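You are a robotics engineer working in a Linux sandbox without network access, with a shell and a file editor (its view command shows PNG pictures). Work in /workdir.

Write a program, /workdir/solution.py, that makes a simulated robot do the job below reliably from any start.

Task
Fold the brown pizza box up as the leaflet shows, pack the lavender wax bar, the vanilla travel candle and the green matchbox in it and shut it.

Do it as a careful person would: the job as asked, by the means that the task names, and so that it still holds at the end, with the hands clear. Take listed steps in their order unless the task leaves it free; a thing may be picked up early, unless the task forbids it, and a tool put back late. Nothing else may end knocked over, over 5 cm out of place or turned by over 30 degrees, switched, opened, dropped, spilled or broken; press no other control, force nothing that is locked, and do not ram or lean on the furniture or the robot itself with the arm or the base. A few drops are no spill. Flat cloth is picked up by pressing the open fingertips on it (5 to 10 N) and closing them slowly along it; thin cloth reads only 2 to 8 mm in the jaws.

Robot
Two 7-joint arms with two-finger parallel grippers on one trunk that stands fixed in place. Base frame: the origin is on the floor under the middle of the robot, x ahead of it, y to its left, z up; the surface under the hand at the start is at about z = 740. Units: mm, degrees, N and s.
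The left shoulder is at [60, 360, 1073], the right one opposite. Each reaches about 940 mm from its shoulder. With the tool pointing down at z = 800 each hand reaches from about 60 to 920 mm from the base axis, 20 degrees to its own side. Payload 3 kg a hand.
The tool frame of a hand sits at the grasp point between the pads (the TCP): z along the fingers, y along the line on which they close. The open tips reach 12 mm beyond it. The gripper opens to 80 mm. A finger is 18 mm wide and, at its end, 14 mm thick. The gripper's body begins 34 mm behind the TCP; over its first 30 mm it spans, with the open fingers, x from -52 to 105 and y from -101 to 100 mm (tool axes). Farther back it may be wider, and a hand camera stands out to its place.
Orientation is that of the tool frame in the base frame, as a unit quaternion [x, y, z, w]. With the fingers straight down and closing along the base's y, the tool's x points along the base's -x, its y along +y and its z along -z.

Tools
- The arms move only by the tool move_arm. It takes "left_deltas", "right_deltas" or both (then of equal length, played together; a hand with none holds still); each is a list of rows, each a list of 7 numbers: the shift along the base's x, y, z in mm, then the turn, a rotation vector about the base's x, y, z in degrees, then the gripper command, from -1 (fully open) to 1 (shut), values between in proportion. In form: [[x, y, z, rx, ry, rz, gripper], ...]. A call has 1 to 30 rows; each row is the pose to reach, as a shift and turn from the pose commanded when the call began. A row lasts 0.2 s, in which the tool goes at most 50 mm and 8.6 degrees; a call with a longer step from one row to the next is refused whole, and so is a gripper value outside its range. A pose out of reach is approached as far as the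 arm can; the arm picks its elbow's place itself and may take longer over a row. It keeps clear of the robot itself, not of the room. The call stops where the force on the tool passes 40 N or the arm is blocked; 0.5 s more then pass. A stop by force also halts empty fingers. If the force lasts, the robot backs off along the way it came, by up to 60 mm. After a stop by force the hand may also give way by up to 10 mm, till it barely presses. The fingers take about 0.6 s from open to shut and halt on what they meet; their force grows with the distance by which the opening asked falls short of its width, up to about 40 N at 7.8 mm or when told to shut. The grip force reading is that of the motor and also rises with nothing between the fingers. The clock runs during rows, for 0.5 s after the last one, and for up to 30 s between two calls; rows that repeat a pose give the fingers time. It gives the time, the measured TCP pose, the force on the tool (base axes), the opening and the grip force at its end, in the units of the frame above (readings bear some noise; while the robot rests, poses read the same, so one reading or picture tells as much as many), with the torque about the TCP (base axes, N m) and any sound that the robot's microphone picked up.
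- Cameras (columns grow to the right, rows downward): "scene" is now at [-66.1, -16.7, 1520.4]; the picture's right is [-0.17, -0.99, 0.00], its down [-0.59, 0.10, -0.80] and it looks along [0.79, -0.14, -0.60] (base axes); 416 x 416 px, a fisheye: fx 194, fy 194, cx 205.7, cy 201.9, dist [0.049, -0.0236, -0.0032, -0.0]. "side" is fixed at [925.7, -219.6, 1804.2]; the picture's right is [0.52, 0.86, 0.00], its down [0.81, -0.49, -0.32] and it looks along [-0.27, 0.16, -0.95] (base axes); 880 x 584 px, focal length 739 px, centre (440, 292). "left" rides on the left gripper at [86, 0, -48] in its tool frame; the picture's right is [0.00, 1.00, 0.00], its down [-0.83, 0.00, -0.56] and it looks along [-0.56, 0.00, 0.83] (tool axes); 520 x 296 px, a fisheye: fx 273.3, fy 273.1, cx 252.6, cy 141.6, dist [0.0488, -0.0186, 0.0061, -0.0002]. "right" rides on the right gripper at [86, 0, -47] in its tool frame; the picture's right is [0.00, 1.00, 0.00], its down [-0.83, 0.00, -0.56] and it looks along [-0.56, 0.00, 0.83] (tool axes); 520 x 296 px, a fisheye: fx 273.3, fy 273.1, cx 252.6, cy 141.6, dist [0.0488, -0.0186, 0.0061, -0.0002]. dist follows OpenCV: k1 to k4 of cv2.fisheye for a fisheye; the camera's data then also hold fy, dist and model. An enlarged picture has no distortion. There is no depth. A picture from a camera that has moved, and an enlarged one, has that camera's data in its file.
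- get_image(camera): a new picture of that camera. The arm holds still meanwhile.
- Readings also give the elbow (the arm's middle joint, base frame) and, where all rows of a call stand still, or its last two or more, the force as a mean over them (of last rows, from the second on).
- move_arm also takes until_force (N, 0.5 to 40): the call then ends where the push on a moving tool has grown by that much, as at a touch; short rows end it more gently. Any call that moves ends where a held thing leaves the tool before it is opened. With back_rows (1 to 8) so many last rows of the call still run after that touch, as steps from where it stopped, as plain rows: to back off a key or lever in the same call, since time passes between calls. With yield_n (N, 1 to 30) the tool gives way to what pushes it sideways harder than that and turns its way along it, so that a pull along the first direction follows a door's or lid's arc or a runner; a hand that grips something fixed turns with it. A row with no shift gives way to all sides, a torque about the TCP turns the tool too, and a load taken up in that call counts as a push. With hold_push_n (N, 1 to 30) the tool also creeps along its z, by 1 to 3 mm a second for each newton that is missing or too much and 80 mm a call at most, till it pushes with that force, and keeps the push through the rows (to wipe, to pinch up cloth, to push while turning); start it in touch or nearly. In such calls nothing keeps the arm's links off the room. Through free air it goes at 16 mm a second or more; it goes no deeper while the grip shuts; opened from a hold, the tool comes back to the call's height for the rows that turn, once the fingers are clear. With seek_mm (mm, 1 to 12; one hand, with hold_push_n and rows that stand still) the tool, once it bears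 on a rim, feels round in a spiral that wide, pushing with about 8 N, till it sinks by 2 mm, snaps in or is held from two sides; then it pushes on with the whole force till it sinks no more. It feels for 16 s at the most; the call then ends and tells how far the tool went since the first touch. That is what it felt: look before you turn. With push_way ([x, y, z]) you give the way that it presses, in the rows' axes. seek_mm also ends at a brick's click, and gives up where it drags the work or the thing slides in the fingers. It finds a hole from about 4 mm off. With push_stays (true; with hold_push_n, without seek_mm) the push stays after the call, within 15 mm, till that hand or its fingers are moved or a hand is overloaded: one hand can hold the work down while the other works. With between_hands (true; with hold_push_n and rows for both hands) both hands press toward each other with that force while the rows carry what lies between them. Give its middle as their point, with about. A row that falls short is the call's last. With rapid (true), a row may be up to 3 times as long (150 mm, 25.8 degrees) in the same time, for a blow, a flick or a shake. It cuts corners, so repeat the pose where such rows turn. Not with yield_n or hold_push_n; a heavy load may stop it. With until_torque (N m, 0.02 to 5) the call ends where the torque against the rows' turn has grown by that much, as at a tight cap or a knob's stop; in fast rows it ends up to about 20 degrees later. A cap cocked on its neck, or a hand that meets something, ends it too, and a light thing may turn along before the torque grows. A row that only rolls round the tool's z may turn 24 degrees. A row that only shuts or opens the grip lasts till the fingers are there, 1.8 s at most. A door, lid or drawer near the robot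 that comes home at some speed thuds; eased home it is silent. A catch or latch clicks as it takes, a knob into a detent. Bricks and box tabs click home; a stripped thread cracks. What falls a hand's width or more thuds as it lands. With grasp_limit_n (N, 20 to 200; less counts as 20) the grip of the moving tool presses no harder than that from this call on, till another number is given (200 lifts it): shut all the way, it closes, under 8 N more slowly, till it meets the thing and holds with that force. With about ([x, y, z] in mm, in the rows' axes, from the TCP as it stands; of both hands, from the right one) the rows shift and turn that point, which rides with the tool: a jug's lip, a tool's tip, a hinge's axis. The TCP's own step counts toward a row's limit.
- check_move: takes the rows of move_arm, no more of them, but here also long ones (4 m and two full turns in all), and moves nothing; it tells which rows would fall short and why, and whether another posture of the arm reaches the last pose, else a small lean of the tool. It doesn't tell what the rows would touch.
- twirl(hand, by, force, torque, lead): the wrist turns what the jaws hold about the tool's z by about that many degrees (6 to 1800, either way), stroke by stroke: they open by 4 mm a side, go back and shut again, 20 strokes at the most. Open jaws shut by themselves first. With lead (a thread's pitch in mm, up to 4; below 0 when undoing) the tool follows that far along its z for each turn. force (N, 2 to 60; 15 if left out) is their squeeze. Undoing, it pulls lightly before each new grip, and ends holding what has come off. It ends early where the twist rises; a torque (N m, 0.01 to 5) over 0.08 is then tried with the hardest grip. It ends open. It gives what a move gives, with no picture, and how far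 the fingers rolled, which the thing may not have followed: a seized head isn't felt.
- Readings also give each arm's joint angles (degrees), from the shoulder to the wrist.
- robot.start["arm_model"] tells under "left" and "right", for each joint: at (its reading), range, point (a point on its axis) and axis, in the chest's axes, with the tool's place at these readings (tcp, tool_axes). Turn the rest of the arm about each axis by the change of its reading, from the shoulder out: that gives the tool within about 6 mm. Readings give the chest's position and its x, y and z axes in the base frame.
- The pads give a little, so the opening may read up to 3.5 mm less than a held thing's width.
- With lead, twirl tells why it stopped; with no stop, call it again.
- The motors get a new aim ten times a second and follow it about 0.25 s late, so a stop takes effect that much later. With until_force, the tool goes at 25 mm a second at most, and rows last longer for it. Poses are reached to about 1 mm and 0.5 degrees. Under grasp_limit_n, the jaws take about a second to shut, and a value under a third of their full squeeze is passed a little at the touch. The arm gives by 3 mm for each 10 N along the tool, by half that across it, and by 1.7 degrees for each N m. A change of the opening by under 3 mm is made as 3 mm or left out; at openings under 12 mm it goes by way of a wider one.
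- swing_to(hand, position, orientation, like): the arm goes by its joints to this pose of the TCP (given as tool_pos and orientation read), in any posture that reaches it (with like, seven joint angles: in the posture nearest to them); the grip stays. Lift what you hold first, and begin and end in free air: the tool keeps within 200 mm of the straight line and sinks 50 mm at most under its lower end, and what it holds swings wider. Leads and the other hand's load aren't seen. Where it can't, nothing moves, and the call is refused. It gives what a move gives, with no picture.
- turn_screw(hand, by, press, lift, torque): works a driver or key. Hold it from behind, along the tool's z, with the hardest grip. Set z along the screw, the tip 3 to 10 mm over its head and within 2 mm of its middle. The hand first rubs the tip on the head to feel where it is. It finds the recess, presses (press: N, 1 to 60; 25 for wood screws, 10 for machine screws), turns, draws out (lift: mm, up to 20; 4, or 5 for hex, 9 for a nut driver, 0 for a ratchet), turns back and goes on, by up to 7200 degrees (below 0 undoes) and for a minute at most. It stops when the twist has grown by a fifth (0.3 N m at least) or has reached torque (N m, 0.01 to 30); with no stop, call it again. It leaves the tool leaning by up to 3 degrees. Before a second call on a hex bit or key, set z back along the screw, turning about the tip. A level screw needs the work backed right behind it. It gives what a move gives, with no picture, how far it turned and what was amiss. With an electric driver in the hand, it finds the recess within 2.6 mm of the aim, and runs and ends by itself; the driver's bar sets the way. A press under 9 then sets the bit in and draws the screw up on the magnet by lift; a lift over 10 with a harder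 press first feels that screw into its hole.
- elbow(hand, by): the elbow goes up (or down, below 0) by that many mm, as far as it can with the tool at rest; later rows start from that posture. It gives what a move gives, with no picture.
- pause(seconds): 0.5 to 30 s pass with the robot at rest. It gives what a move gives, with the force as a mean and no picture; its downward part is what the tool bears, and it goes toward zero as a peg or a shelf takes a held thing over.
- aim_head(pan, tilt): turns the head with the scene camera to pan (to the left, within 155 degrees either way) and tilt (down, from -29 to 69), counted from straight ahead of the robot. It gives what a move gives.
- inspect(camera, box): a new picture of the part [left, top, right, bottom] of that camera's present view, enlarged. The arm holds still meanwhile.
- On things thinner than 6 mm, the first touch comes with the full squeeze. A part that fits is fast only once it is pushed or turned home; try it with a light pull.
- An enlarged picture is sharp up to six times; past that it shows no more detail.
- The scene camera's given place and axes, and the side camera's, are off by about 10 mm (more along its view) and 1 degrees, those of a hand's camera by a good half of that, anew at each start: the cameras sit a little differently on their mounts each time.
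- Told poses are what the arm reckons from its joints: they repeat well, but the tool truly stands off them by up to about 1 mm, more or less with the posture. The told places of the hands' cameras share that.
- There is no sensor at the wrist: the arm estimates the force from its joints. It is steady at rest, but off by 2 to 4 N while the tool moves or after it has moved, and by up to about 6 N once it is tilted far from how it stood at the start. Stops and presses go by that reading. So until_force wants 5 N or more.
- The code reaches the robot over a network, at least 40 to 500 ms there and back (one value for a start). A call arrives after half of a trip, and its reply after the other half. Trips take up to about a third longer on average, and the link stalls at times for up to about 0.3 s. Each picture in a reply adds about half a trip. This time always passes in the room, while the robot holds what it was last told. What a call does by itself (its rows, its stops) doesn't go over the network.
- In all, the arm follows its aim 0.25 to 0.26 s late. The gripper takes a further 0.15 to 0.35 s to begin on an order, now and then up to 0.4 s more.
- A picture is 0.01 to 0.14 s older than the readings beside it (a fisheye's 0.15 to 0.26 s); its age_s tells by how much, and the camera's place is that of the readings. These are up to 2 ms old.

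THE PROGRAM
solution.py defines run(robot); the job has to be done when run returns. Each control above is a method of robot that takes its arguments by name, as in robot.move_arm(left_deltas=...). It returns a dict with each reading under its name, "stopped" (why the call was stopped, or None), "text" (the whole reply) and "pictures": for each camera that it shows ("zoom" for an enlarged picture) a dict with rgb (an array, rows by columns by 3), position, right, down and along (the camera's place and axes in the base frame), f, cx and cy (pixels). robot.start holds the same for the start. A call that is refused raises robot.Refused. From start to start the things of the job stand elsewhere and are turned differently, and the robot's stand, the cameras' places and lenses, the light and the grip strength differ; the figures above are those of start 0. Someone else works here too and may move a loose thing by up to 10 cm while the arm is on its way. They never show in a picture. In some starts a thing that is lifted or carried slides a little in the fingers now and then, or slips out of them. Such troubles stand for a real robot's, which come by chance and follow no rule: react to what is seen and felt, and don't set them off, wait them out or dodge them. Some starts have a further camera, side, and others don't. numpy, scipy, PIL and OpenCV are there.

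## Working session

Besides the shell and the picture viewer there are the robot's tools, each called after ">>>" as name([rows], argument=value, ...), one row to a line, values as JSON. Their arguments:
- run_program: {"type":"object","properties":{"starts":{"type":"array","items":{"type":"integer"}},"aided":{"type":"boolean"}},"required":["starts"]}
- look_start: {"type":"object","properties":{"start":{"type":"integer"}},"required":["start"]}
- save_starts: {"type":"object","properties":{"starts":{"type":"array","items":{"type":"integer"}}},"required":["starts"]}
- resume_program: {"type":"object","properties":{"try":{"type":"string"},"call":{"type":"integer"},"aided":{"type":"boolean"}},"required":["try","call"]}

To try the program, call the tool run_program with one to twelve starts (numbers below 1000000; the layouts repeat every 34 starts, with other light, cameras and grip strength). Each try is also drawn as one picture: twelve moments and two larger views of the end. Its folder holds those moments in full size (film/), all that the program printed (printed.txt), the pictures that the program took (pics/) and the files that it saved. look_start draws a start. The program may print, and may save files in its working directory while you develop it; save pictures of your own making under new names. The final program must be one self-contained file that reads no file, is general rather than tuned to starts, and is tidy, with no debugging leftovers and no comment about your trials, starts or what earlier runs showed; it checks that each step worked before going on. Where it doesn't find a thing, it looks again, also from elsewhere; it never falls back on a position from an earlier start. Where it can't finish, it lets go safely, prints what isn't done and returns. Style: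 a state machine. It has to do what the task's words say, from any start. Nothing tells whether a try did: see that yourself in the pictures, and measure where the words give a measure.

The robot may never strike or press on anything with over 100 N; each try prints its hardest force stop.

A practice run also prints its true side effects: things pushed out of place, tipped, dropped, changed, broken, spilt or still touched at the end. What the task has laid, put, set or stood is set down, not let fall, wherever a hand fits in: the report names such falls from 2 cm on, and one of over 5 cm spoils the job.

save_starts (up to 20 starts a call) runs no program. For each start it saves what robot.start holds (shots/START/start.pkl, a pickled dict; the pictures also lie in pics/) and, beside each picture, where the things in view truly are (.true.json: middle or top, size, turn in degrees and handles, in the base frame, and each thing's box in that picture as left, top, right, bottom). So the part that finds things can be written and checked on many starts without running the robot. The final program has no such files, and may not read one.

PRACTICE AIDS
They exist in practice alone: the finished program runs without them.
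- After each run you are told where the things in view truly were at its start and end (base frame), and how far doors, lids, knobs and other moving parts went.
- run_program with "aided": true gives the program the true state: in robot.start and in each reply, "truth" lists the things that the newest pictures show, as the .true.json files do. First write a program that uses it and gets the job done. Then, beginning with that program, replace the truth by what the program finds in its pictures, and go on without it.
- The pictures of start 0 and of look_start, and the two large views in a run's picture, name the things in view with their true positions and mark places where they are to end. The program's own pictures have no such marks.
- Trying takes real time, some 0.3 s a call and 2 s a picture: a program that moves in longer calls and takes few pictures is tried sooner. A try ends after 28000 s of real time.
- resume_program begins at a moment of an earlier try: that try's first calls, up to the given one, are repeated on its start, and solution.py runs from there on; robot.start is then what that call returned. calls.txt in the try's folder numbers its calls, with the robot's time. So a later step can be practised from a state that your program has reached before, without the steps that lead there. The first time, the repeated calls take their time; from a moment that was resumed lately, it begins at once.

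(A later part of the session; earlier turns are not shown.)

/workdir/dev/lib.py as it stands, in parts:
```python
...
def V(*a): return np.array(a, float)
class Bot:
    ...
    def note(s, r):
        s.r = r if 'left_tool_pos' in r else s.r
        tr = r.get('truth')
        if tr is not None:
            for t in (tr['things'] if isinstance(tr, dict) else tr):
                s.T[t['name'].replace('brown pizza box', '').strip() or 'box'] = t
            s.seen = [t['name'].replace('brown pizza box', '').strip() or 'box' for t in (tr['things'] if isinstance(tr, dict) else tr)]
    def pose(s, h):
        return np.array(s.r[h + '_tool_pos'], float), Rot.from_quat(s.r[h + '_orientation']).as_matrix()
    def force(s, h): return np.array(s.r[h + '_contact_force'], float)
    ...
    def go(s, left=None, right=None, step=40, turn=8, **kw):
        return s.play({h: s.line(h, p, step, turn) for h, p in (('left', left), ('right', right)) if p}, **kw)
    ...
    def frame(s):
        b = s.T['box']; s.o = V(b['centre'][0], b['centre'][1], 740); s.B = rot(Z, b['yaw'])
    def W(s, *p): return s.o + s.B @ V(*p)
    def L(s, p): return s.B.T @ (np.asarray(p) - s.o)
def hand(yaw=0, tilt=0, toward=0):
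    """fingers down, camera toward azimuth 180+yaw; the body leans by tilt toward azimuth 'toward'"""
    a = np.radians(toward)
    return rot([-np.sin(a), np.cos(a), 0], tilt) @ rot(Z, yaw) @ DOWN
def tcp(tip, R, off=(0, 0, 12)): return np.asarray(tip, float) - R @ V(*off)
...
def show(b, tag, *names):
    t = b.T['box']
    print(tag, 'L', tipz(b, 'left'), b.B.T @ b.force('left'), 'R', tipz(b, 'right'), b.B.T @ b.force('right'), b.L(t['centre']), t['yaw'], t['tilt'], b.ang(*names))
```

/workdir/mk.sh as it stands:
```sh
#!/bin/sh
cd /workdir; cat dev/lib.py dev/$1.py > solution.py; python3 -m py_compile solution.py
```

>>> run_program(starts=[28], aided=true)

```text
start 28: the program ran to its end; ended at 66 s after 23 calls; force stops 0; side effects: order box is still touched; picture: runs/008_start28/film.png
truly, at the start (base frame, mm): brown pizza box middle [598.0, 5.0, 741.0], turned 0.0 degrees; lavender wax bar middle [671.0, -320.0, 749.0], turned -143.0 degrees; brown pizza box inside top [598.0, 7.0, 743.0], turned 0.0 degrees; vanilla travel candle middle [507.0, -354.0, 751.0], turned -128.0 degrees; green matchbox middle [715.0, -224.0, 748.0], turned -108.0 degrees; brown pizza box left side middle [493.0, 4.0, 741.0], turned to 0.0 degrees (shut 90.0, open 0.0); brown pizza box left back ear middle [492.0, 114.0, 741.0], turned to 0.0 degrees (shut 90.0, open 0.0); brown pizza box back wall middle [598.0, 116.0, 741.0], turned to -0.0 degrees (shut 90.0, open 0.0); brown pizza box left front ear middle [493.0, -108.0, 741.0], turned to -0.0 degrees (shut 90.0, open 0.0); brown pizza box left lid wing middle [501.0, 224.0, 741.0], turned to 0.0 degrees (shut 90.0, open 0.0); brown pizza box front wall middle [599.0, -106.0, 741.0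], turned to -0.0 degrees (shut 90.0, open 0.0); brown pizza box lid middle [597.0, 221.0, 741.0], turned to 0.0 degrees (shut 90.0, open 0.0); brown pizza box wall top middle [599.0, -133.0, 741.0], turned to -0.0 degrees (shut 90.0, open 0.0); brown pizza box right side middle [704.0, 6.0, 741.0], turned to 0.0 degrees (shut 90.0, open 0.0); brown pizza box right back ear middle [703.0, 116.0, 741.0], turned to 0.0 degrees (shut 90.0, open 0.0); brown pizza box inner wall middle [599.0, -160.0, 741.0], turned to 0.0 degrees (shut 90.0, open 0.0)
truly, at the end (base frame, mm): brown pizza box middle [601.0, 5.0, 741.0], turned 1.0 degrees; lavender wax bar middle [671.0, -320.0, 749.0], turned -143.0 degrees; brown pizza box inside top [601.0, 7.0, 743.0], turned 1.0 degrees; vanilla travel candle middle [507.0, -354.0, 751.0], turned -128.0 degrees; green matchbox middle [715.0, -224.0, 748.0], turned -108.0 degrees; brown pizza box left front ear middle [497.0, -109.0, 742.0], turned to 0.0 degrees (shut 90.0, open 0.0); brown pizza box left side middle [495.0, 3.0, 742.0], turned to 0.0 degrees (shut 90.0, open 0.0); brown pizza box back wall middle [599.0, 116.0, 741.0], turned to 0.1 degrees (shut 90.0, open 0.0); brown pizza box right side middle [707.0, 6.0, 742.0], turned to 0.1 degrees (shut 90.0, open 0.0); brown pizza box left back ear middle [494.0, 114.0, 742.0], turned to 0.1 degrees (shut 90.0, open 0.0); brown pizza box front wall middle [603.0, -106.0, 741.0], turned to -0.0 degrees (shut 90.0, open 0.0); brown pizza box right back ear middle [705.0, 117.0, 742.0], turned to 0.1 degrees (shut 90.0, open 0.0); brown pizza box wall top middle [603.0, -133.0, 742.0], turned to -0.0 degrees (shut 90.0, open 0.0); brown pizza box right front ear middle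 [708.0, -106.0, 742.0], turned to -0.0 degrees (shut 90.0, open 0.0); brown pizza box inner wall middle [603.0, -160.0, 742.0], turned to -0.0 degrees (shut 90.0, open 0.0); brown pizza box lid middle [598.0, 221.0, 742.0], turned to -0.0 degrees (shut 90.0, open 0.0)
truly, parts that move: brown pizza box left side turns from 90 (shut) to 0 (open) degrees: 0 at the start, 0 to 7 on the way, 0 at the end; brown pizza box left back ear turns from 90 (shut) to 0 (open) degrees: 0 at the start, 0 to 0.1 on the way, 0.1 at the end; brown pizza box back wall turns from 90 (shut) to 0 (open) degrees: -0 at the start, -0 to 0.1 on the way, 0.1 at the end; brown pizza box left front ear turns from 90 (shut) to 0 (open) degrees: -0 at the start, -0 to -0 on the way, 0 at the end; brown pizza box left lid wing turns from 90 (shut) to 0 (open) degrees: 0 at the start, 0 to 0 on the way, 0 at the end; brown pizza box front wall turns from 90 (shut) to 0 (open) degrees: -0 at the start, -0 to -0 on the way, -0 at the end; brown pizza box lid turns from 90 (shut) to 0 (open) degrees: 0 at the start, -0.1 to 0 on the way, -0 at the end; brown pizza box wall top turns from 90 (shut) to 0 (open) degrees: -0 at the start, -0 to -0 on the way, -0 at the end
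-141 L [-0.4 19.3  7.1] [-5.5  4.1 17.5] R [-142.   -59.9    1.8] [-0.9 -1.   0.7] [0. 0. 1.] 0.0 0 
-139 L [ 0.3 19.4  7. ] [-2.6  3.  16.7] R [-140.8  -60.2    1.8] [-4.4 -1.6  0.9] [1. 0. 1.] 0.0 0 
-137 L [ 1.4 19.6  7. ] [-0.8  2.3 16.4] R [-139.5  -60.4    1.6] [-6.7 -2.   2.4] [2. 0. 1.] 1.0 0 
10 L [ 1.7 19.6  7. ] [ 0.3  1.9 15.9] R [-138.7  -60.8    7.4] [-5.8 -1.  -2. ] [3. 0. 1.] 1.0 0 left side=7
20 L [ 1.9 19.6  7.1] [ 1.2  1.4 15.6] R [-134.9  -59.7   16.6] [-0.8 -0.1 -1.1] [3. 0. 1.] 1.0 0 left side=0
30 L [ 1.9 19.6  7.1] [ 1.   1.6 15.9] R [-132.2  -60.3   24.2] [ 0.1 -0.4 -1.7] [3. 0. 1.] 1.0 0 left side=0
45 L [ 1.9 19.6  7.1] [ 1.   2.  15.9] R [-125.   -59.5   34. ] [ 0.6 -0.5 -2.2] [3. 0. 1.] 1.0 0 left side=0
60 L [ 1.9 19.6  7.1] [ 1.   1.5 15.8] R [-115.9  -59.4   40.9] [ 0.4 -0.9 -1.5] [3. 0. 1.] 1.0 0 left side=0
rel L [ 1.9 19.6  7.1] [ 1.4  1.5 15.3] R [-144.8  -59.9   40.2] [ 0.8  0.5 -0.4] [3. 0. 1.] 1.0 0 left side=0
90 L [ 1.9 19.6  7.1] [ 1.   1.7 15.6] R [-95.9 -60.2  40. ] [-1.1 -0.6 -0.8] [3. 0. 1.] 1.0 0 left side=0
rel L [ 1.9 19.6  7.1] [ 1.3  1.7 15.5] R [-139.9  -59.7   28.5] [-0.2  0.1  0.7] [3. 0. 1.] 1.0 0 left side=0
110 L [ 1.9 19.6  7.1] [ 0.7  1.9 15.9] R [-83.1 -59.8  37.6] [-1.2  0.   0.2] [3. 0. 1.] 1.0 0 left side=0
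rel L [ 1.9 19.5  7.1] [ 1.2  1.5 15.6] R [-140.1  -60.    29.3] [ 0.1 -0.7 -0.6] [3. 0. 1.] 1.0 0 left side=0
130 L [ 1.9 19.5  7.1] [ 0.8  1.8 15.7] R [-71.4 -60.5  31.3] [ 0.5  0.8 -0.1] [3. 0. 1.] 1.0 0 left side=0
rel L [ 1.9 19.5  7.1] [ 1.5  1.4 15.1] R [-140.3  -60.    28.5] [-0.1 -0.9  1.1] [3. 0. 1.] 1.0 0 left side=0
0.0
0.0
0.0
```

```bash
cd /workdir; cat > dev/e3.py <<'E'
def run(robot):
    b = Bot(robot); b.frame()
    RL = b.B @ hand(-90, 25, 90); RR = b.B @ hand(90, 4, 180)
    # pad lower edge of the outer finger; tool y points to -u
    sgn = 1 if (b.B.T @ RR)[0, 1] < 0 else -1
    off = (0, 40 * sgn, 12)
    b.go(left=[(tcp(b.W(20, 35, 120), RL), RL, -1)], right=[(tcp(b.W(-140, -60, 120), RR, off), RR, -1)])
    r = b.go(left=[(tcp(b.W(20, 35, 15), RL), RL, -1)], right=[(tcp(b.W(-135, -60, 10), RR, off), RR, -1)])
    b.go(left=[(tcp(b.W(20, 35, -3), RL),)], right=[(tcp(b.W(-133, -60, 0.5), RR, off),)], step=3)
    for u in (-130, -128, -126, -124):
        b.go(right=[(tcp(b.W(u, -60, 0.5), RR, off),)])
        show(b, u)
    for th in (4, 8, 12, 16, 20, 30, 45, 60):
        a = np.radians(th)
        b.go(right=[(tcp(b.W(-81.5 + 5.5 - 3*np.sin(a) - 48 * np.cos(a), -60, 0.5 + 46 * np.sin(a)), RR, off),)], step=3)
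        show(b, th, 'left side')
    b.go(right=[(tcp(b.W(-135, -60, 45), RR, off),)], step=10)
    show(b, 'rel', 'left side')
    for i in range(2):
        b.note(robot.pause(seconds=5)); print(b.T['left side']['now'])
E
./mk.sh e3
```

```text
(no output)
```

>>> run_program(starts=[28], aided=true)

```text
start 28: the program ran to its end; ended at 31 s after 18 calls; force stops 0; side effects: order box is still touched; picture: runs/009_start28/film.png
truly, at the start (base frame, mm): brown pizza box middle [598.0, 5.0, 741.0], turned 0.0 degrees; lavender wax bar middle [671.0, -320.0, 749.0], turned -143.0 degrees; brown pizza box inside top [598.0, 7.0, 743.0], turned 0.0 degrees; vanilla travel candle middle [507.0, -354.0, 751.0], turned -128.0 degrees; green matchbox middle [715.0, -224.0, 748.0], turned -108.0 degrees; brown pizza box left side middle [493.0, 4.0, 741.0], turned to 0.0 degrees (shut 90.0, open 0.0); brown pizza box left back ear middle [492.0, 114.0, 741.0], turned to 0.0 degrees (shut 90.0, open 0.0); brown pizza box back wall middle [598.0, 116.0, 741.0], turned to -0.0 degrees (shut 90.0, open 0.0); brown pizza box left front ear middle [493.0, -108.0, 741.0], turned to -0.0 degrees (shut 90.0, open 0.0); brown pizza box left lid wing middle [501.0, 224.0, 741.0], turned to 0.0 degrees (shut 90.0, open 0.0); brown pizza box front wall middle [599.0, -106.0, 741.0], turned to -0.0 degrees (shut 90.0, open 0.0); brown pizza box lid middle [597.0, 221.0, 741.0], turned to 0.0 degrees (shut 90.0, open 0.0); brown pizza box wall top middle [599.0, -133.0, 741.0], turned to -0.0 degrees (shut 90.0, open 0.0); brown pizza box right side middle [704.0, 6.0, 741.0], turned to 0.0 degrees (shut 90.0, open 0.0); brown pizza box right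 back ear middle [703.0, 116.0, 741.0], turned to 0.0 degrees (shut 90.0, open 0.0); brown pizza box inner wall middle [599.0, -160.0, 741.0], turned to 0.0 degrees (shut 90.0, open 0.0)
truly, at the end (base frame, mm): brown pizza box middle [600.0, 5.0, 741.0], turned 1.0 degrees; lavender wax bar middle [671.0, -320.0, 749.0], turned -143.0 degrees; brown pizza box inside top [600.0, 6.0, 743.0], turned 1.0 degrees; vanilla travel candle middle [507.0, -354.0, 751.0], turned -128.0 degrees; green matchbox middle [715.0, -224.0, 748.0], turned -108.0 degrees; brown pizza box back wall middle [599.0, 115.0, 741.0], turned to 0.1 degrees (shut 90.0, open 0.0); brown pizza box left front ear middle [496.0, -109.0, 742.0], turned to 0.0 degrees (shut 90.0, open 0.0); brown pizza box left side middle [495.0, 3.0, 742.0], turned to 0.5 degrees (shut 90.0, open 0.0); brown pizza box right side middle [706.0, 6.0, 742.0], turned to 0.1 degrees (shut 90.0, open 0.0); brown pizza box right back ear middle [705.0, 116.0, 742.0], turned to 0.1 degrees (shut 90.0, open 0.0); brown pizza box front wall middle [602.0, -106.0, 742.0], turned to -0.0 degrees (shut 90.0, open 0.0); brown pizza box wall top middle [602.0, -134.0, 742.0], turned to -0.0 degrees (shut 90.0, open 0.0); brown pizza box left back ear middle [494.0, 114.0, 742.0], turned to 0.1 degrees (shut 90.0, open 0.0); brown pizza box inner wall middle [602.0, -160.0, 742.0], turned to -0.0 degrees (shut 90.0, open 0.0); brown pizza box right front ear middle [707.0, -107.0, 742.0], turned to -0.0 degrees (shut 90.0, open 0.0); brown pizza box lid middle [598.0, 221.0, 742.0], turned to -0.1 degrees (shut 90.0, open 0.0)
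truly, parts that move: brown pizza box left side turns from 90 (shut) to 0 (open) degrees: 0 at the start, 0 to 5.8 on the way, 0.5 at the end; brown pizza box left back ear turns from 90 (shut) to 0 (open) degrees: 0 at the start, 0 to 0.1 on the way, 0.1 at the end; brown pizza box back wall turns from 90 (shut) to 0 (open) degrees: -0 at the start, -0 to 0.1 on the way, 0.1 at the end; brown pizza box left front ear turns from 90 (shut) to 0 (open) degrees: -0 at the start, -0 to -0 on the way, 0 at the end; brown pizza box left lid wing turns from 90 (shut) to 0 (open) degrees: 0 at the start, 0 to 0 on the way, 0 at the end; brown pizza box front wall turns from 90 (shut) to 0 (open) degrees: -0 at the start, -0 to -0 on the way, -0 at the end; brown pizza box lid turns from 90 (shut) to 0 (open) degrees: 0 at the start, -0.1 to 0 on the way, -0.1 at the end; brown pizza box wall top turns from 90 (shut) to 0 (open) degrees: -0 at the start, -0 to -0 on the way, -0 at the end
-130 L [20.6 35.4  6.9] [-3.7  3.6 22.4] R [-90.6 -60.    4.1] [-0.5 -0.5  0. ] [0. 0. 1.] 0.0 0 
-128 L [20.7 35.4  6.9] [-3.7  3.7 22.6] R [-89.  -59.7   4. ] [-1.8 -0.1  1.9] [0. 0. 1.] 0.0 0 
-126 L [20.9 35.3  6.9] [-2.7  3.1 21.9] R [-88.2 -60.    3.8] [-4.1 -0.6  1.3] [1. 0. 1.] 0.0 0 
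-124 L [22.  35.1  6.7] [-1.2  2.2 20.2] R [-86.9 -60.4   3.8] [-6.4 -1.6  1.9] [2. 0. 1.] 1.0 0 
4 L [22.2 35.1  6.7] [-0.9  2.1 20.2] R [-86.5 -60.3   5.5] [-5.3 -2.  -0.8] [2. 0. 1.] 1.0 0 left side=2
8 L [22.4 35.1  6.8] [-0.4  1.9 20.2] R [-86.2 -60.6   8.6] [-4.8 -2.6 -2.4] [2. 0. 1.] 1.0 0 left side=6
12 L [22.5 35.1  6.8] [-0.4  1.8 20.3] R [-83.4 -59.9  13.2] [-0.9 -0.9 -0.3] [2. 0. 1.] 1.0 0 left side=0
16 L [22.5 35.1  6.8] [-0.4  1.9 20.2] R [-83.6 -60.4  16.1] [-1.2 -0.7 -1.6] [2. 0. 1.] 1.0 0 left side=0
20 L [22.5 35.1  6.8] [-0.4  1.6 20.3] R [-82.9 -59.9  19.3] [-0.6 -1.1 -2. ] [2. 0. 1.] 1.0 0 left side=0
30 L [22.5 35.   6.8] [-0.5  1.9 20.1] R [-79.2 -60.3  27. ] [-0.3 -2.1 -1.6] [2. 0. 1.] 1.0 0 left side=0
45 L [22.5 35.   6.8] [-0.3  2.1 20.4] R [-72.1 -59.5  36.2] [-0.4 -0.3 -1.2] [2. 0. 1.] 1.0 0 left side=0
60 L [22.5 35.   6.8] [-0.4  1.8 20.4] R [-63.2 -59.5  43.3] [-1.4  0.3 -0.9] [2. 0. 1.] 1.0 0 left side=0
rel L [22.5 35.   6.8] [-0.3  1.8 20.1] R [-95.2 -60.   47.8] [-0.1 -1.1 -0.3] [2. 0. 1.] 1.0 0 left side=0
0.5
0.5
```

```bash
cd /workdir; cat > dev/e4.py <<'E'
def trial(b, mode, pre, z0, step):
    b.frame()
    RL = b.B @ hand(-90, 25, 90)
    if mode == 'pad':
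        RR = b.B @ hand(90, 4, 180); g = -1
        sgn = 1 if (b.B.T @ RR)[0, 1] < 0 else -1; off = (0, 40 * sgn, 12)
    elif mode == 'back':
        RR = b.B @ hand(90, 0, 180); g = 1
        sgn = 1 if (b.B.T @ RR)[0, 1] < 0 else -1; off = (0, -13 * sgn, 12)
    else:
        RR = b.B @ hand(0, 0, 180); g = 1; off = (-8.7, 0, 12)
    v = -50
    b.go(left=[(tcp(b.W(20, 35, 60), RL), RL, -1)], right=[(tcp(b.W(-140, v, 60), RR, off), RR, g)])
    b.go(left=[(tcp(b.W(20, 35, 15), RL), RL, -1)], right=[(tcp(b.W(-135, v, 10), RR, off), RR, g)])
    b.go(left=[(tcp(b.W(20, 35, -4), RL),)], right=[(tcp(b.W(-134, v, z0), RR, off),)], step=3)
    b.go(right=[(tcp(b.W(-129.6 + pre, v, z0), RR, off),)], step=3)
    show(b, f'{mode} {pre} {z0} {step}')
    pts = []
    for th in np.arange(step, 30.1, step):
        a = np.radians(th)
        pts.append((tcp(b.W(-81.5 + pre - 48.1 * np.cos(a), v, z0 + 48 * np.sin(a)), RR, off),))
    b.go(right=pts)
    show(b, '   up', 'left side')
    ok = b.T['left side']['now'] > 10
    b.go(right=[(tcp(b.W(-140, v, 30), RR, off),)], step=10)
    show(b, '   rel', 'left side')
    return b.T['left side']['now'] > 3
def run(robot):
    b = Bot(robot); b.frame()
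    for a in [('back', 6, 0, 10), ('side', 6, 0, 10), ('pad', 6, -0.5, 10), ('back', 11, 0, 10), ('side', 11, 0, 10), ('pad', 11, -0.5, 10), ('pad', 16, -0.5, 10)]:
        if trial(b, *a): break
E
./mk.sh e4
```

```text
(no output)
```

>>> run_program(starts=[28], aided=true)

```text
start 28: the program ran to its end; ended at 31 s after 18 calls; force stops 0; side effects: order box is still touched; picture: runs/010_start28/film.png
truly, at the start (base frame, mm): brown pizza box middle [598.0, 5.0, 741.0], turned 0.0 degrees; lavender wax bar middle [671.0, -320.0, 749.0], turned -143.0 degrees; brown pizza box inside top [598.0, 7.0, 743.0], turned 0.0 degrees; vanilla travel candle middle [507.0, -354.0, 751.0], turned -128.0 degrees; green matchbox middle [715.0, -224.0, 748.0], turned -108.0 degrees; brown pizza box left side middle [493.0, 4.0, 741.0], turned to 0.0 degrees (shut 90.0, open 0.0); brown pizza box left back ear middle [492.0, 114.0, 741.0], turned to 0.0 degrees (shut 90.0, open 0.0); brown pizza box back wall middle [598.0, 116.0, 741.0], turned to -0.0 degrees (shut 90.0, open 0.0); brown pizza box left front ear middle [493.0, -108.0, 741.0], turned to -0.0 degrees (shut 90.0, open 0.0); brown pizza box left lid wing middle [501.0, 224.0, 741.0], turned to 0.0 degrees (shut 90.0, open 0.0); brown pizza box front wall middle [599.0, -106.0, 741.0], turned to -0.0 degrees (shut 90.0, open 0.0); brown pizza box lid middle [597.0, 221.0, 741.0], turned to 0.0 degrees (shut 90.0, open 0.0); brown pizza box wall top middle [599.0, -133.0, 741.0], turned to -0.0 degrees (shut 90.0, open 0.0); brown pizza box right side middle [704.0, 6.0, 741.0], turned to 0.0 degrees (shut 90.0, open 0.0); brown pizza box right back ear middle [703.0,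 116.0, 741.0], turned to 0.0 degrees (shut 90.0, open 0.0); brown pizza box inner wall middle [599.0, -160.0, 741.0], turned to 0.0 degrees (shut 90.0, open 0.0)
truly, at the end (base frame, mm): brown pizza box middle [608.0, 6.0, 741.0], turned 2.0 degrees; lavender wax bar middle [671.0, -320.0, 749.0], turned -143.0 degrees; brown pizza box inside top [608.0, 7.0, 743.0], turned 2.0 degrees; vanilla travel candle middle [507.0, -354.0, 751.0], turned -128.0 degrees; green matchbox middle [715.0, -224.0, 748.0], turned -108.0 degrees; brown pizza box left side middle [503.0, 2.0, 745.0], turned to 7.4 degrees (shut 90.0, open 0.0); brown pizza box left front ear middle [507.0, -110.0, 745.0], turned to 0.0 degrees (shut 90.0, open 0.0); brown pizza box back wall middle [604.0, 116.0, 741.0], turned to 0.1 degrees (shut 90.0, open 0.0); brown pizza box right side middle [714.0, 10.0, 742.0], turned to 0.1 degrees (shut 90.0, open 0.0); brown pizza box right back ear middle [710.0, 120.0, 742.0], turned to 0.1 degrees (shut 90.0, open 0.0); brown pizza box front wall middle [612.0, -105.0, 742.0], turned to 0.0 degrees (shut 90.0, open 0.0); brown pizza box wall top middle [613.0, -132.0, 742.0], turned to -0.0 degrees (shut 90.0, open 0.0); brown pizza box left back ear middle [499.0, 112.0, 745.0], turned to 0.1 degrees (shut 90.0, open 0.0); brown pizza box inner wall middle [614.0, -159.0, 742.0], turned to -0.0 degrees (shut 90.0, open 0.0); brown pizza box right front ear middle [718.0, -103.0, 742.0], turned to -0.0 degrees (shut 90.0, open 0.0); brown pizza box lid middle [600.0, 222.0, 742.0], turned to -0.1 degrees (shut 90.0, open 0.0)
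truly, parts that move: brown pizza box left side turns from 90 (shut) to 0 (open) degrees: 0 at the start, 0 to 27.4 on the way, 7.4 at the end; brown pizza box left back ear turns from 90 (shut) to 0 (open) degrees: 0 at the start, 0 to 0.1 on the way, 0.1 at the end; brown pizza box back wall turns from 90 (shut) to 0 (open) degrees: -0 at the start, -0 to 0.1 on the way, 0.1 at the end; brown pizza box left front ear turns from 90 (shut) to 0 (open) degrees: -0 at the start, -0 to -0 on the way, 0 at the end; brown pizza box left lid wing turns from 90 (shut) to 0 (open) degrees: 0 at the start, 0 to 0 on the way, 0 at the end; brown pizza box front wall turns from 90 (shut) to 0 (open) degrees: -0 at the start, -0 to -0 on the way, 0 at the end; brown pizza box lid turns from 90 (shut) to 0 (open) degrees: 0 at the start, -0.1 to 0 on the way, -0.1 at the end; brown pizza box wall top turns from 90 (shut) to 0 (open) degrees: -0 at the start, -0 to -0 on the way, -0 at the end
back 6 0 10 L [22.2 34.7  6.9] [-2.   0.9 21.8] R [-139.   -50.6    0.8] [-7.  -2.3  0.8] [3. 0. 1.] 1.0 0 
   up L [23.5 34.7  6.9] [-0.5  0.4 21.7] R [-129.7  -49.8   24.6] [-1.  -0.3  0.7] [4. 0. 1.] 1.0 0 left side=0
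   rel L [23.6 34.7  6.9] [-0.6  0.7 22. ] R [-152.9  -50.    30.3] [-0.6 -1.4 -0.3] [4. 0. 1.] 1.0 0 left side=0
side 6 0 10 L [23.4 35.5  6.9] [ 1.7  0.7 20.4] R [-135.4  -50.4    0.4] [-10.1  -1.1   2.4] [ 2. -0.  1.] 1.0 0 
   up L [23.6 35.5  6.9] [ 1.5  1.  20.6] R [-125.8  -49.9   25. ] [-1.1 -0.4 -0.9] [ 3.  -0.1  1. ] 1.0 0 left side=1
   rel L [23.6 35.5  6.9] [ 2.   0.6 19.8] R [-148.7  -49.8   30.4] [ 1.8 -0.6 -0.9] [ 3.  -0.1  1. ] 1.0 0 left side=1
pad 6 -0.5 10 L [22.5 35.1  6.7] [-1.6  2.3 22.9] R [-87.3 -50.5   3.2] [-10.7  -3.    4.6] [1. 1. 1.] 2.0 0 
   up L [24.3 35.4  6.9] [ 3.3  1.7 20.5] R [-80.5 -51.1  24.9] [-6.  -3.1 -4.6] [3.  0.9 1. ] 2.0 0 left side=27
   rel L [24.3 35.4  6.9] [ 3.4  1.6 20.2] R [-99.2 -50.6  33.5] [ 1.2  0.6 -2. ] [3.  0.9 1. ] 2.0 0 left side=7
```

```bash
cd /workdir; cat > dev/e4.py <<'E'
def run(robot):
    b = Bot(robot); b.frame()
    RL = b.B @ hand(-90, 25, 90)
    RR = b.B @ hand(90, 4, 180); g = -1
    sgn = 1 if (b.B.T @ RR)[0, 1] < 0 else -1; off = (0, 40 * sgn, 12)
    v = -55; pre = 8; z0 = -0.5
    def P(u, z): return (tcp(b.W(u, v, z), RR, off), RR, g)
    b.go(left=[(tcp(b.W(20, 35, 60), RL), RL, -1)], right=[P(-140, 60)])
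    b.go(left=[(tcp(b.W(20, 35, 15), RL), RL, -1)], right=[P(-135, 10)])
    b.go(left=[(tcp(b.W(20, 35, -4), RL),)], right=[P(-134, z0)], step=3)
    b.go(right=[P(-129.6 + pre, z0)], step=3)
    show(b, 'pre')
    def arc(th):
        a = np.radians(th); rho = np.interp(th, [45, 90], [48, 38]); p = np.interp(th, [20, 60], [pre, 3])
        reach = 48.1 if th < 90 else rho
        return P(-81.5 + p - reach * np.cos(a) - 1.5 * np.sin(a), z0 + rho * np.sin(a))
    last = 0
    for top in (45, 70, 90, 110, 125, 140):
        b.go(right=[arc(t) for t in np.arange(last, top, 10)] + [arc(top)])
        b.note(robot.pause(seconds=0.6))
        show(b, f'up {top}', 'left side')
        last = max(top - 45, 12)
        b.go(right=[arc(t) for t in np.arange(top, last, -10)] + [(arc(last)[0] - b.B @ V(6, 0, 3),)])
        show(b, '  rel', 'left side')
    for i in range(4):
        b.note(robot.pause(seconds=15)); print(b.T['left side']['now'])
E
./mk.sh e4
```

```text
(no output)
```

>>> run_program(starts=[28], aided=true)

```text
start 28: the program ran to its end; ended at 101 s after 26 calls; force stops 0; side effects: order box is still touched; picture: runs/011_start28/film.png
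truly, at the start (base frame, mm): brown pizza box middle [598.0, 5.0, 741.0], turned 0.0 degrees; lavender wax bar middle [671.0, -320.0, 749.0], turned -143.0 degrees; brown pizza box inside top [598.0, 7.0, 743.0], turned 0.0 degrees; vanilla travel candle middle [507.0, -354.0, 751.0], turned -128.0 degrees; green matchbox middle [715.0, -224.0, 748.0], turned -108.0 degrees; brown pizza box left side middle [493.0, 4.0, 741.0], turned to 0.0 degrees (shut 90.0, open 0.0); brown pizza box left back ear middle [492.0, 114.0, 741.0], turned to 0.0 degrees (shut 90.0, open 0.0); brown pizza box back wall middle [598.0, 116.0, 741.0], turned to -0.0 degrees (shut 90.0, open 0.0); brown pizza box left front ear middle [493.0, -108.0, 741.0], turned to -0.0 degrees (shut 90.0, open 0.0); brown pizza box left lid wing middle [501.0, 224.0, 741.0], turned to 0.0 degrees (shut 90.0, open 0.0); brown pizza box front wall middle [599.0, -106.0, 741.0], turned to -0.0 degrees (shut 90.0, open 0.0); brown pizza box lid middle [597.0, 221.0, 741.0], turned to 0.0 degrees (shut 90.0, open 0.0); brown pizza box wall top middle [599.0, -133.0, 741.0], turned to -0.0 degrees (shut 90.0, open 0.0); brown pizza box right side middle [704.0, 6.0, 741.0], turned to 0.0 degrees (shut 90.0, open 0.0); brown pizza box right back ear middle [703.0, 116.0, 741.0], turned to 0.0 degrees (shut 90.0, open 0.0); brown pizza box inner wall middle [599.0, -160.0, 741.0], turned to 0.0 degrees (shut 90.0, open 0.0)
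truly, at the end (base frame, mm): brown pizza box middle [602.0, 5.0, 741.0], turned 1.0 degrees; lavender wax bar middle [671.0, -320.0, 749.0], turned -143.0 degrees; brown pizza box inside top [602.0, 6.0, 743.0], turned 1.0 degrees; vanilla travel candle middle [507.0, -354.0, 751.0], turned -128.0 degrees; green matchbox middle [715.0, -224.0, 748.0], turned -108.0 degrees; brown pizza box back wall middle [600.0, 116.0, 741.0], turned to 0.1 degrees (shut 90.0, open 0.0); brown pizza box front wall middle [604.0, -106.0, 741.0], turned to -0.0 degrees (shut 90.0, open 0.0); brown pizza box left side middle [497.0, 3.0, 742.0], turned to 0.1 degrees (shut 90.0, open 0.0); brown pizza box left front ear middle [498.0, -109.0, 742.0], turned to -0.0 degrees (shut 90.0, open 0.0); brown pizza box right side middle [708.0, 6.0, 742.0], turned to 0.1 degrees (shut 90.0, open 0.0); brown pizza box wall top middle [604.0, -133.0, 742.0], turned to -0.0 degrees (shut 90.0, open 0.0); brown pizza box right back ear middle [706.0, 117.0, 742.0], turned to 0.1 degrees (shut 90.0, open 0.0); brown pizza box inner wall middle [605.0, -160.0, 742.0], turned to -0.0 degrees (shut 90.0, open 0.0); brown pizza box left back ear middle [495.0, 113.0, 742.0], turned to 0.1 degrees (shut 90.0, open 0.0); brown pizza box right front ear middle [710.0, -106.0, 742.0], turned to -0.0 degrees (shut 90.0, open 0.0); brown pizza box lid middle [599.0, 221.0, 742.0], turned to -0.1 degrees (shut 90.0, open 0.0)
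truly, parts that move: brown pizza box left side turns from 90 (shut) to 0 (open) degrees: 0 at the start, 0 to 0.1 on the way, 0.1 at the end; brown pizza box left back ear turns from 90 (shut) to 0 (open) degrees: 0 at the start, 0 to 0.1 on the way, 0.1 at the end; brown pizza box back wall turns from 90 (shut) to 0 (open) degrees: -0 at the start, -0 to 0.1 on the way, 0.1 at the end; brown pizza box left front ear turns from 90 (shut) to 0 (open) degrees: -0 at the start, -0 to -0 on the way, -0 at the end; brown pizza box left lid wing turns from 90 (shut) to 0 (open) degrees: 0 at the start, 0 to 0 on the way, 0 at the end; brown pizza box front wall turns from 90 (shut) to 0 (open) degrees: -0 at the start, -0 to -0 on the way, -0 at the end; brown pizza box lid turns from 90 (shut) to 0 (open) degrees: 0 at the start, -0.1 to 0 on the way, -0.1 at the end; brown pizza box wall top turns from 90 (shut) to 0 (open) degrees: -0 at the start, -0 to -0 on the way, -0 at the end
pre L [22.4 34.8  7. ] [-2.   2.3 23. ] R [-85.9 -55.3   3.5] [-9.5 -2.3  4.1] [3. 0. 1.] 1.0 0 
up 45 L [23.3 35.1  7. ] [-0.2  0.5 21.9] R [-72.2 -55.4  37.1] [-1.7 -0.6 -1.4] [4. 0. 1.] 1.0 0 left side=0
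  rel L [23.3 35.1  7. ] [-0.2  0.3 22.1] R [-87.6 -55.   10. ] [ 0.1 -0.3 -0.6] [4. 0. 1.] 1.0 0 left side=0
up 70 L [23.4 35.   7. ] [-0.1  0.4 21.8] R [-56.5 -55.2  43. ] [-0.4 -1.1 -0.9] [4. 0. 1.] 1.0 0 left side=0
  rel L [23.4 35.   7. ] [-0.1  0.3 21.5] R [-85.  -54.8  20.5] [-0.1 -0.7  0.4] [4. 0. 1.] 1.0 0 left side=0
up 90 L [23.4 35.   7. ] [-0.1  0.3 21.5] R [-40.5 -54.6  40.7] [ 1.4 -0.4  0.2] [4. 0. 1.] 1.0 0 left side=0
  rel L [23.4 35.   7. ] [-0.1  0.4 22. ] R [-78.3 -55.7  34.2] [0.2 0.1 0.4] [4. 0. 1.] 1.0 0 left side=0
up 110 L [23.4 35.   7. ] [ 0.   0.6 21.7] R [-27.3 -54.9  38.5] [-0.4 -0.8  0.1] [4. 0. 1.] 1.0 0 left side=0
  rel L [23.4 35.   7. ] [ 0.1  0.3 21.4] R [-66.1 -55.   39.8] [ 0.8 -0.1  0.7] [4. 0. 1.] 1.0 0 left side=0
up 125 L [23.4 35.   7. ] [ 0.   0.4 21.5] R [-18.2 -55.3  34.7] [-0.1  0.7 -1.2] [4. 0. 1.] 1.0 0 left side=0
  rel L [23.4 35.   7. ] [ 0.2  0.4 21.4] R [-54.6 -54.6  39.5] [-0.7 -0.8  1. ] [4. 0. 1.] 1.0 0 left side=0
up 140 L [23.4 35.   7. ] [ 0.2  0.5 21.5] R [-10.7 -55.5  27.8] [-0.7  1.3  0.6] [4. 0. 1.] 1.0 0 left side=0
  rel L [23.4 35.   7. ] [ 0.3  0.4 21.4] R [-43.1 -54.7  37.6] [ 1.7 -0.5 -0.4] [4. 0. 1.] 1.0 0 left side=0
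0.1
0.1
0.1
0.1
```

```bash
cd /workdir; cat > dev/e4.py <<'E'
def trial(b, tilt, z0, pre, nrow, hold=-6):
    b.frame()
    RL = b.B @ hand(-90, 25, 90)
    RR = b.B @ hand(90, tilt, 180); g = -1
    sgn = 1 if (b.B.T @ RR)[0, 1] < 0 else -1; off = (0, 40 * sgn, 12)
    v = -50
    def P(u, z): return (tcp(b.W(u, v, z), RR, off), RR, g)
    b.go(left=[(tcp(b.W(20, 30, 20), RL), RL, -1)], right=[P(-136, 20)])
    b.go(left=[(tcp(b.W(20, 30, 10), RL), RL, -1), (tcp(b.W(20, 30, hold), RL),)], right=[P(-134, 5), P(-134, z0)], step=5)
    b.go(right=[P(-129.6 + pre, z0)], step=5)
    def pad():
        p, R = b.pose('right'); return b.L(p + R @ V(*off))
    s = f'{tilt} {z0} {pre} {nrow}: pad {pad()} F {b.B.T @ b.force("right")} box {b.L(b.T["box"]["centre"])[0]:.0f}'
    pts = []
    for i in range(1, nrow + 1):
        a = np.radians(17 * i / nrow)
        pts.append(P(-81.5 + pre - 48.1 * np.cos(a), 0.5 + 48 * np.sin(a)))
    b.go(right=pts)
    s += f' | up {pad()} F {b.B.T @ b.force("right")} ang {b.T["left side"]["now"]}'
    for i in range(2):
        b.note(robot_.pause(seconds=1)); s += f' {b.T["left side"]["now"]}'
    print(s)
    b.go(right=[P(-129.6 + pre, 5), P(-138, 5)], step=10)
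    if b.T['left side']['now'] > 0.8:
        b.go(right=[P(-138, 15), P(-115, 15), P(-115, 1), P(-115, 15)], step=10)
def run(robot):
    global robot_; robot_ = robot
    b = Bot(robot); b.frame()
    b.go(left=[(tcp(b.W(20, 35, 60), b.B @ hand(-90, 25, 90)), b.B @ hand(-90, 25, 90), -1)], right=[(b.W(-100, -70, 80), b.B @ hand(90))])
    for a in [(4, -0.5, 8, 1), (4, -0.5, 14, 1), (4, -2, 8, 1), (2.5, -1, 8, 1), (2.5, -1, 14, 1), (2.5, -1, 14, 4), (4, -0.5, 14, 4), (7, 0, 14, 1), (1.5, -1, 14, 1), (2.5, -1, 20, 1), (2.5, -1, 5, 1)]:
        trial(b, *a)
E
./mk.sh e4
```

```text
(no output)
```

>>> run_program(starts=[28], aided=true)

```text
start 28: the program ran to its end; ended at 121 s after 83 calls; force stops 1, the hardest at 40 N; side effects: order box is still touched; picture: runs/012_start28/film.png
truly, at the start (base frame, mm): brown pizza box middle [598.0, 5.0, 741.0], turned 0.0 degrees; lavender wax bar middle [671.0, -320.0, 749.0], turned -143.0 degrees; brown pizza box inside top [598.0, 7.0, 743.0], turned 0.0 degrees; vanilla travel candle middle [507.0, -354.0, 751.0], turned -128.0 degrees; green matchbox middle [715.0, -224.0, 748.0], turned -108.0 degrees; brown pizza box left side middle [493.0, 4.0, 741.0], turned to 0.0 degrees (shut 90.0, open 0.0); brown pizza box left back ear middle [492.0, 114.0, 741.0], turned to 0.0 degrees (shut 90.0, open 0.0); brown pizza box back wall middle [598.0, 116.0, 741.0], turned to -0.0 degrees (shut 90.0, open 0.0); brown pizza box left front ear middle [493.0, -108.0, 741.0], turned to -0.0 degrees (shut 90.0, open 0.0); brown pizza box left lid wing middle [501.0, 224.0, 741.0], turned to 0.0 degrees (shut 90.0, open 0.0); brown pizza box front wall middle [599.0, -106.0, 741.0],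 turned to -0.0 degrees (shut 90.0, open 0.0); brown pizza box lid middle [597.0, 221.0, 741.0], turned to 0.0 degrees (shut 90.0, open 0.0); brown pizza box wall top middle [599.0, -133.0, 741.0], turned to -0.0 degrees (shut 90.0, open 0.0); brown pizza box right side middle [704.0, 6.0, 741.0], turned to 0.0 degrees (shut 90.0, open 0.0); brown pizza box right back ear middle [703.0, 116.0, 741.0], turned to 0.0 degrees (shut 90.0, open 0.0); brown pizza box inner wall middle [599.0, -160.0, 741.0], turned to 0.0 degrees (shut 90.0, open 0.0)
truly, at the end (base frame, mm): brown pizza box middle [691.0, 44.0, 741.0], turned 24.0 degrees; lavender wax bar middle [671.0, -320.0, 749.0], turned -143.0 degrees; brown pizza box inside top [690.0, 46.0, 743.0], turned 24.0 degrees; vanilla travel candle middle [507.0, -354.0, 751.0], turned -128.0 degrees; green matchbox middle [715.0, -224.0, 748.0], turned -108.0 degrees; brown pizza box left side middle [594.0, 1.0, 742.0], turned to 0.2 degrees (shut 90.0, open 0.0); brown pizza box left front ear middle [640.0, -101.0, 742.0], turned to 0.2 degrees (shut 90.0, open 0.0); brown pizza box back wall middle [646.0, 146.0, 741.0], turned to 0.0 degrees (shut 90.0, open 0.0); brown pizza box right side middle [787.0, 87.0, 742.0], turned to 0.2 degrees (shut 90.0, open 0.0); brown pizza box right back ear middle [742.0, 188.0, 742.0], turned to 0.4 degrees (shut 90.0, open 0.0); brown pizza box front wall middle [736.0, -57.0, 742.0], turned to 0.0 degrees (shut 90.0, open 0.0); brown pizza box wall top middle [747.0, -82.0, 742.0], turned to -0.0 degrees (shut 90.0, open 0.0); brown pizza box left back ear middle [550.0, 102.0, 742.0], turned to 0.3 degrees (shut 90.0, open 0.0); brown pizza box inner wall middle [758.0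, -106.0, 742.0], turned to -0.0 degrees (shut 90.0, open 0.0); brown pizza box right front ear middle [833.0, -15.0, 742.0], turned to 0.0 degrees (shut 90.0, open 0.0); brown pizza box lid middle [603.0, 242.0, 741.0], turned to -0.0 degrees (shut 90.0, open 0.0)
truly, parts that move: brown pizza box left side turns from 90 (shut) to 0 (open) degrees: 0 at the start, 0 to 13.5 on the way, 0.2 at the end; brown pizza box left back ear turns from 90 (shut) to 0 (open) degrees: 0 at the start, 0 to 0.3 on the way, 0.3 at the end; brown pizza box back wall turns from 90 (shut) to 0 (open) degrees: -0 at the start, -0 to 0.2 on the way, 0 at the end; brown pizza box left front ear turns from 90 (shut) to 0 (open) degrees: -0 at the start, -0 to 0.2 on the way, 0.2 at the end; brown pizza box left lid wing turns from 90 (shut) to 0 (open) degrees: 0 at the start, 0 to 0 on the way, 0 at the end; brown pizza box front wall turns from 90 (shut) to 0 (open) degrees: -0 at the start, -0 to -0 on the way, 0 at the end; brown pizza box lid turns from 90 (shut) to 0 (open) degrees: 0 at the start, -0.2 to 0 on the way, -0 at the end; brown pizza box wall top turns from 90 (shut) to 0 (open) degrees: -0 at the start, -0 to -0 on the way, -0 at the end
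4 -0.5 8 1: pad [-126.5  -50.     1.4] F [-11.4  -1.8   6.7] box 2 | up [-118.7  -49.9   14.3] F [-0.9  0.4 -0.4] ang 0.1 0.1 0.1
4 -0.5 14 1: pad [-122.5  -50.5    0.9] F [-17.2  -2.8   8.7] box 6 | up [-118.9  -51.3   11.3] F [-12.7  -3.   -2.4] ang 12.5 12.5 12.5
4 -2 8 1: pad [-127.   -49.8    1. ] F [-15.   -1.8   9. ] box 2 | up [-123.5  -50.5   12.3] F [-9.  -1.2 -4. ] ang 13.5 13.4 13.4
STOP stopped in row 3 (left hand): the force on the tool passed its limit at 40 N (the readings are from after the stop); the commanded pose is now the measured one
2.5 -1 8 1: pad [-129.1  -50.     1. ] F [ 0.1 -0.1  1.8] box 0 | up [-118.8  -50.4   13.5] F [ 0.1 -0.2 -0.3] ang 1.3 1.3 1.3
2.5 -1 14 1: pad [-117.3  -50.1    0.6] F [-7.5  0.3  7.4] box 10 | up [-113.7  -50.7   12.9] F [ 0.3 -0.  -1. ] ang 1.0 1.0 1.0
2.5 -1 14 4: pad [-118.1  -49.6    0.6] F [-8.9 -0.9  8.4] box 10 | up [-113.4  -49.9   13.6] F [-0.3  1.2  0. ] ang 1.2 1.2 1.2
4 -0.5 14 4: pad [-117.3  -50.5    1.2] F [-7.3 -2.1  5.2] box 10 | up [-113.1  -50.4   14.2] F [ 1.   0.2 -0.8] ang 1.3 1.3 1.3
7 0 14 1: pad [-115.7  -50.     2. ] F [-3.1 -0.8  5. ] box 11 | up [-112.6  -50.5   13.5] F [-1.5 -0.8 -0.7] ang 0.0 0.0 0.0
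1.5 -1 14 1: pad [-116.7  -50.3    0.7] F [-8.  -1.8  5.1] box 12 | up [-113.5  -50.5   13.5] F [-0.5 -0.5 -1.9] ang 0.5 0.5 0.5
2.5 -1 20 1: pad [-113.6  -51.4    0.7] F [-12.5  -2.2   9.1] box 13 | up [-107.1  -50.2   14.7] F [-1.5 -1.1 -0.4] ang 0.1 0.1 0.1
2.5 -1 5 1: pad [-126.5  -50.6    0.8] F [-9.4 -0.4  5.7] box 3 | up [-122.4  -50.6   15. ] F [ 0.7 -0.4 -1.5] ang 0.2 0.2 0.2
```

```bash
cd /workdir
cat > dev/e4.py <<'E'
def run(robot):
    b = Bot(robot); b.frame()
    RL = b.B @ hand(-90, 25, 90)
    RR = b.B @ hand(90, 4, 180); g = -1
    sgn = 1 if (b.B.T @ RR)[0, 1] < 0 else -1; off = (0, 40 * sgn, 12)
    v = -50; pre = 14; z0 = -0.5
    def P(u, z): return (tcp(b.W(u, v, z), RR, off), RR, g)
    b.go(left=[(tcp(b.W(20, 30, 60), RL), RL, -1)], right=[P(-140, 60)])
    b.go(left=[(tcp(b.W(20, 30, 12), RL), RL, -1)], right=[P(-135, 6)])
    b.go(left=[(tcp(b.W(20, 30, -5), RL),)], right=[P(-134, z0)], step=3)
    b.go(right=[P(-129.6 + pre, z0)], step=5)
    show(b, 'pre')
    def arc(th):
        a = np.radians(th); rho = np.interp(th, [45, 90], [48, 38]); p = np.interp(th, [20, 60], [pre, 9])
        reach = 48.1 if th < 90 else rho
        return P(-81.5 + p - reach * np.cos(a) - 1.5 * np.sin(a), z0 + rho * np.sin(a))
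    last = 0
    for top in (55, 70, 90, 110, 125, 140):
        b.go(right=[arc(t) for t in np.arange(last, top, 15)] + [arc(top)])
        b.note(robot.pause(seconds=0.6))
        show(b, f'up {top}', 'left side')
        last = max(top - 40, 12)
        b.go(right=[arc(t) for t in np.arange(top, last, -10)] + [(arc(last)[0] - b.B @ V(8, 0, 3),)])
        show(b, '  rel', 'left side')
    for i in range(4):
        b.note(robot.pause(seconds=15)); print(b.T['left side']['now'])
    b.go(left=[(tcp(b.W(20, 30, -15), RL),)], step=5)
    show(b, 'stop')
    for i in range(2):
        b.note(robot.pause(seconds=1)); show(b, 'p')
    b.go(left=[(tcp(b.W(20, 30, 40), RL),)], step=10)
    show(b, 'free 20 30 40'); print(b.pose('right')[0] - b.cmd['right'][0])
E
./mk.sh e4
```

```text
(no output)
```

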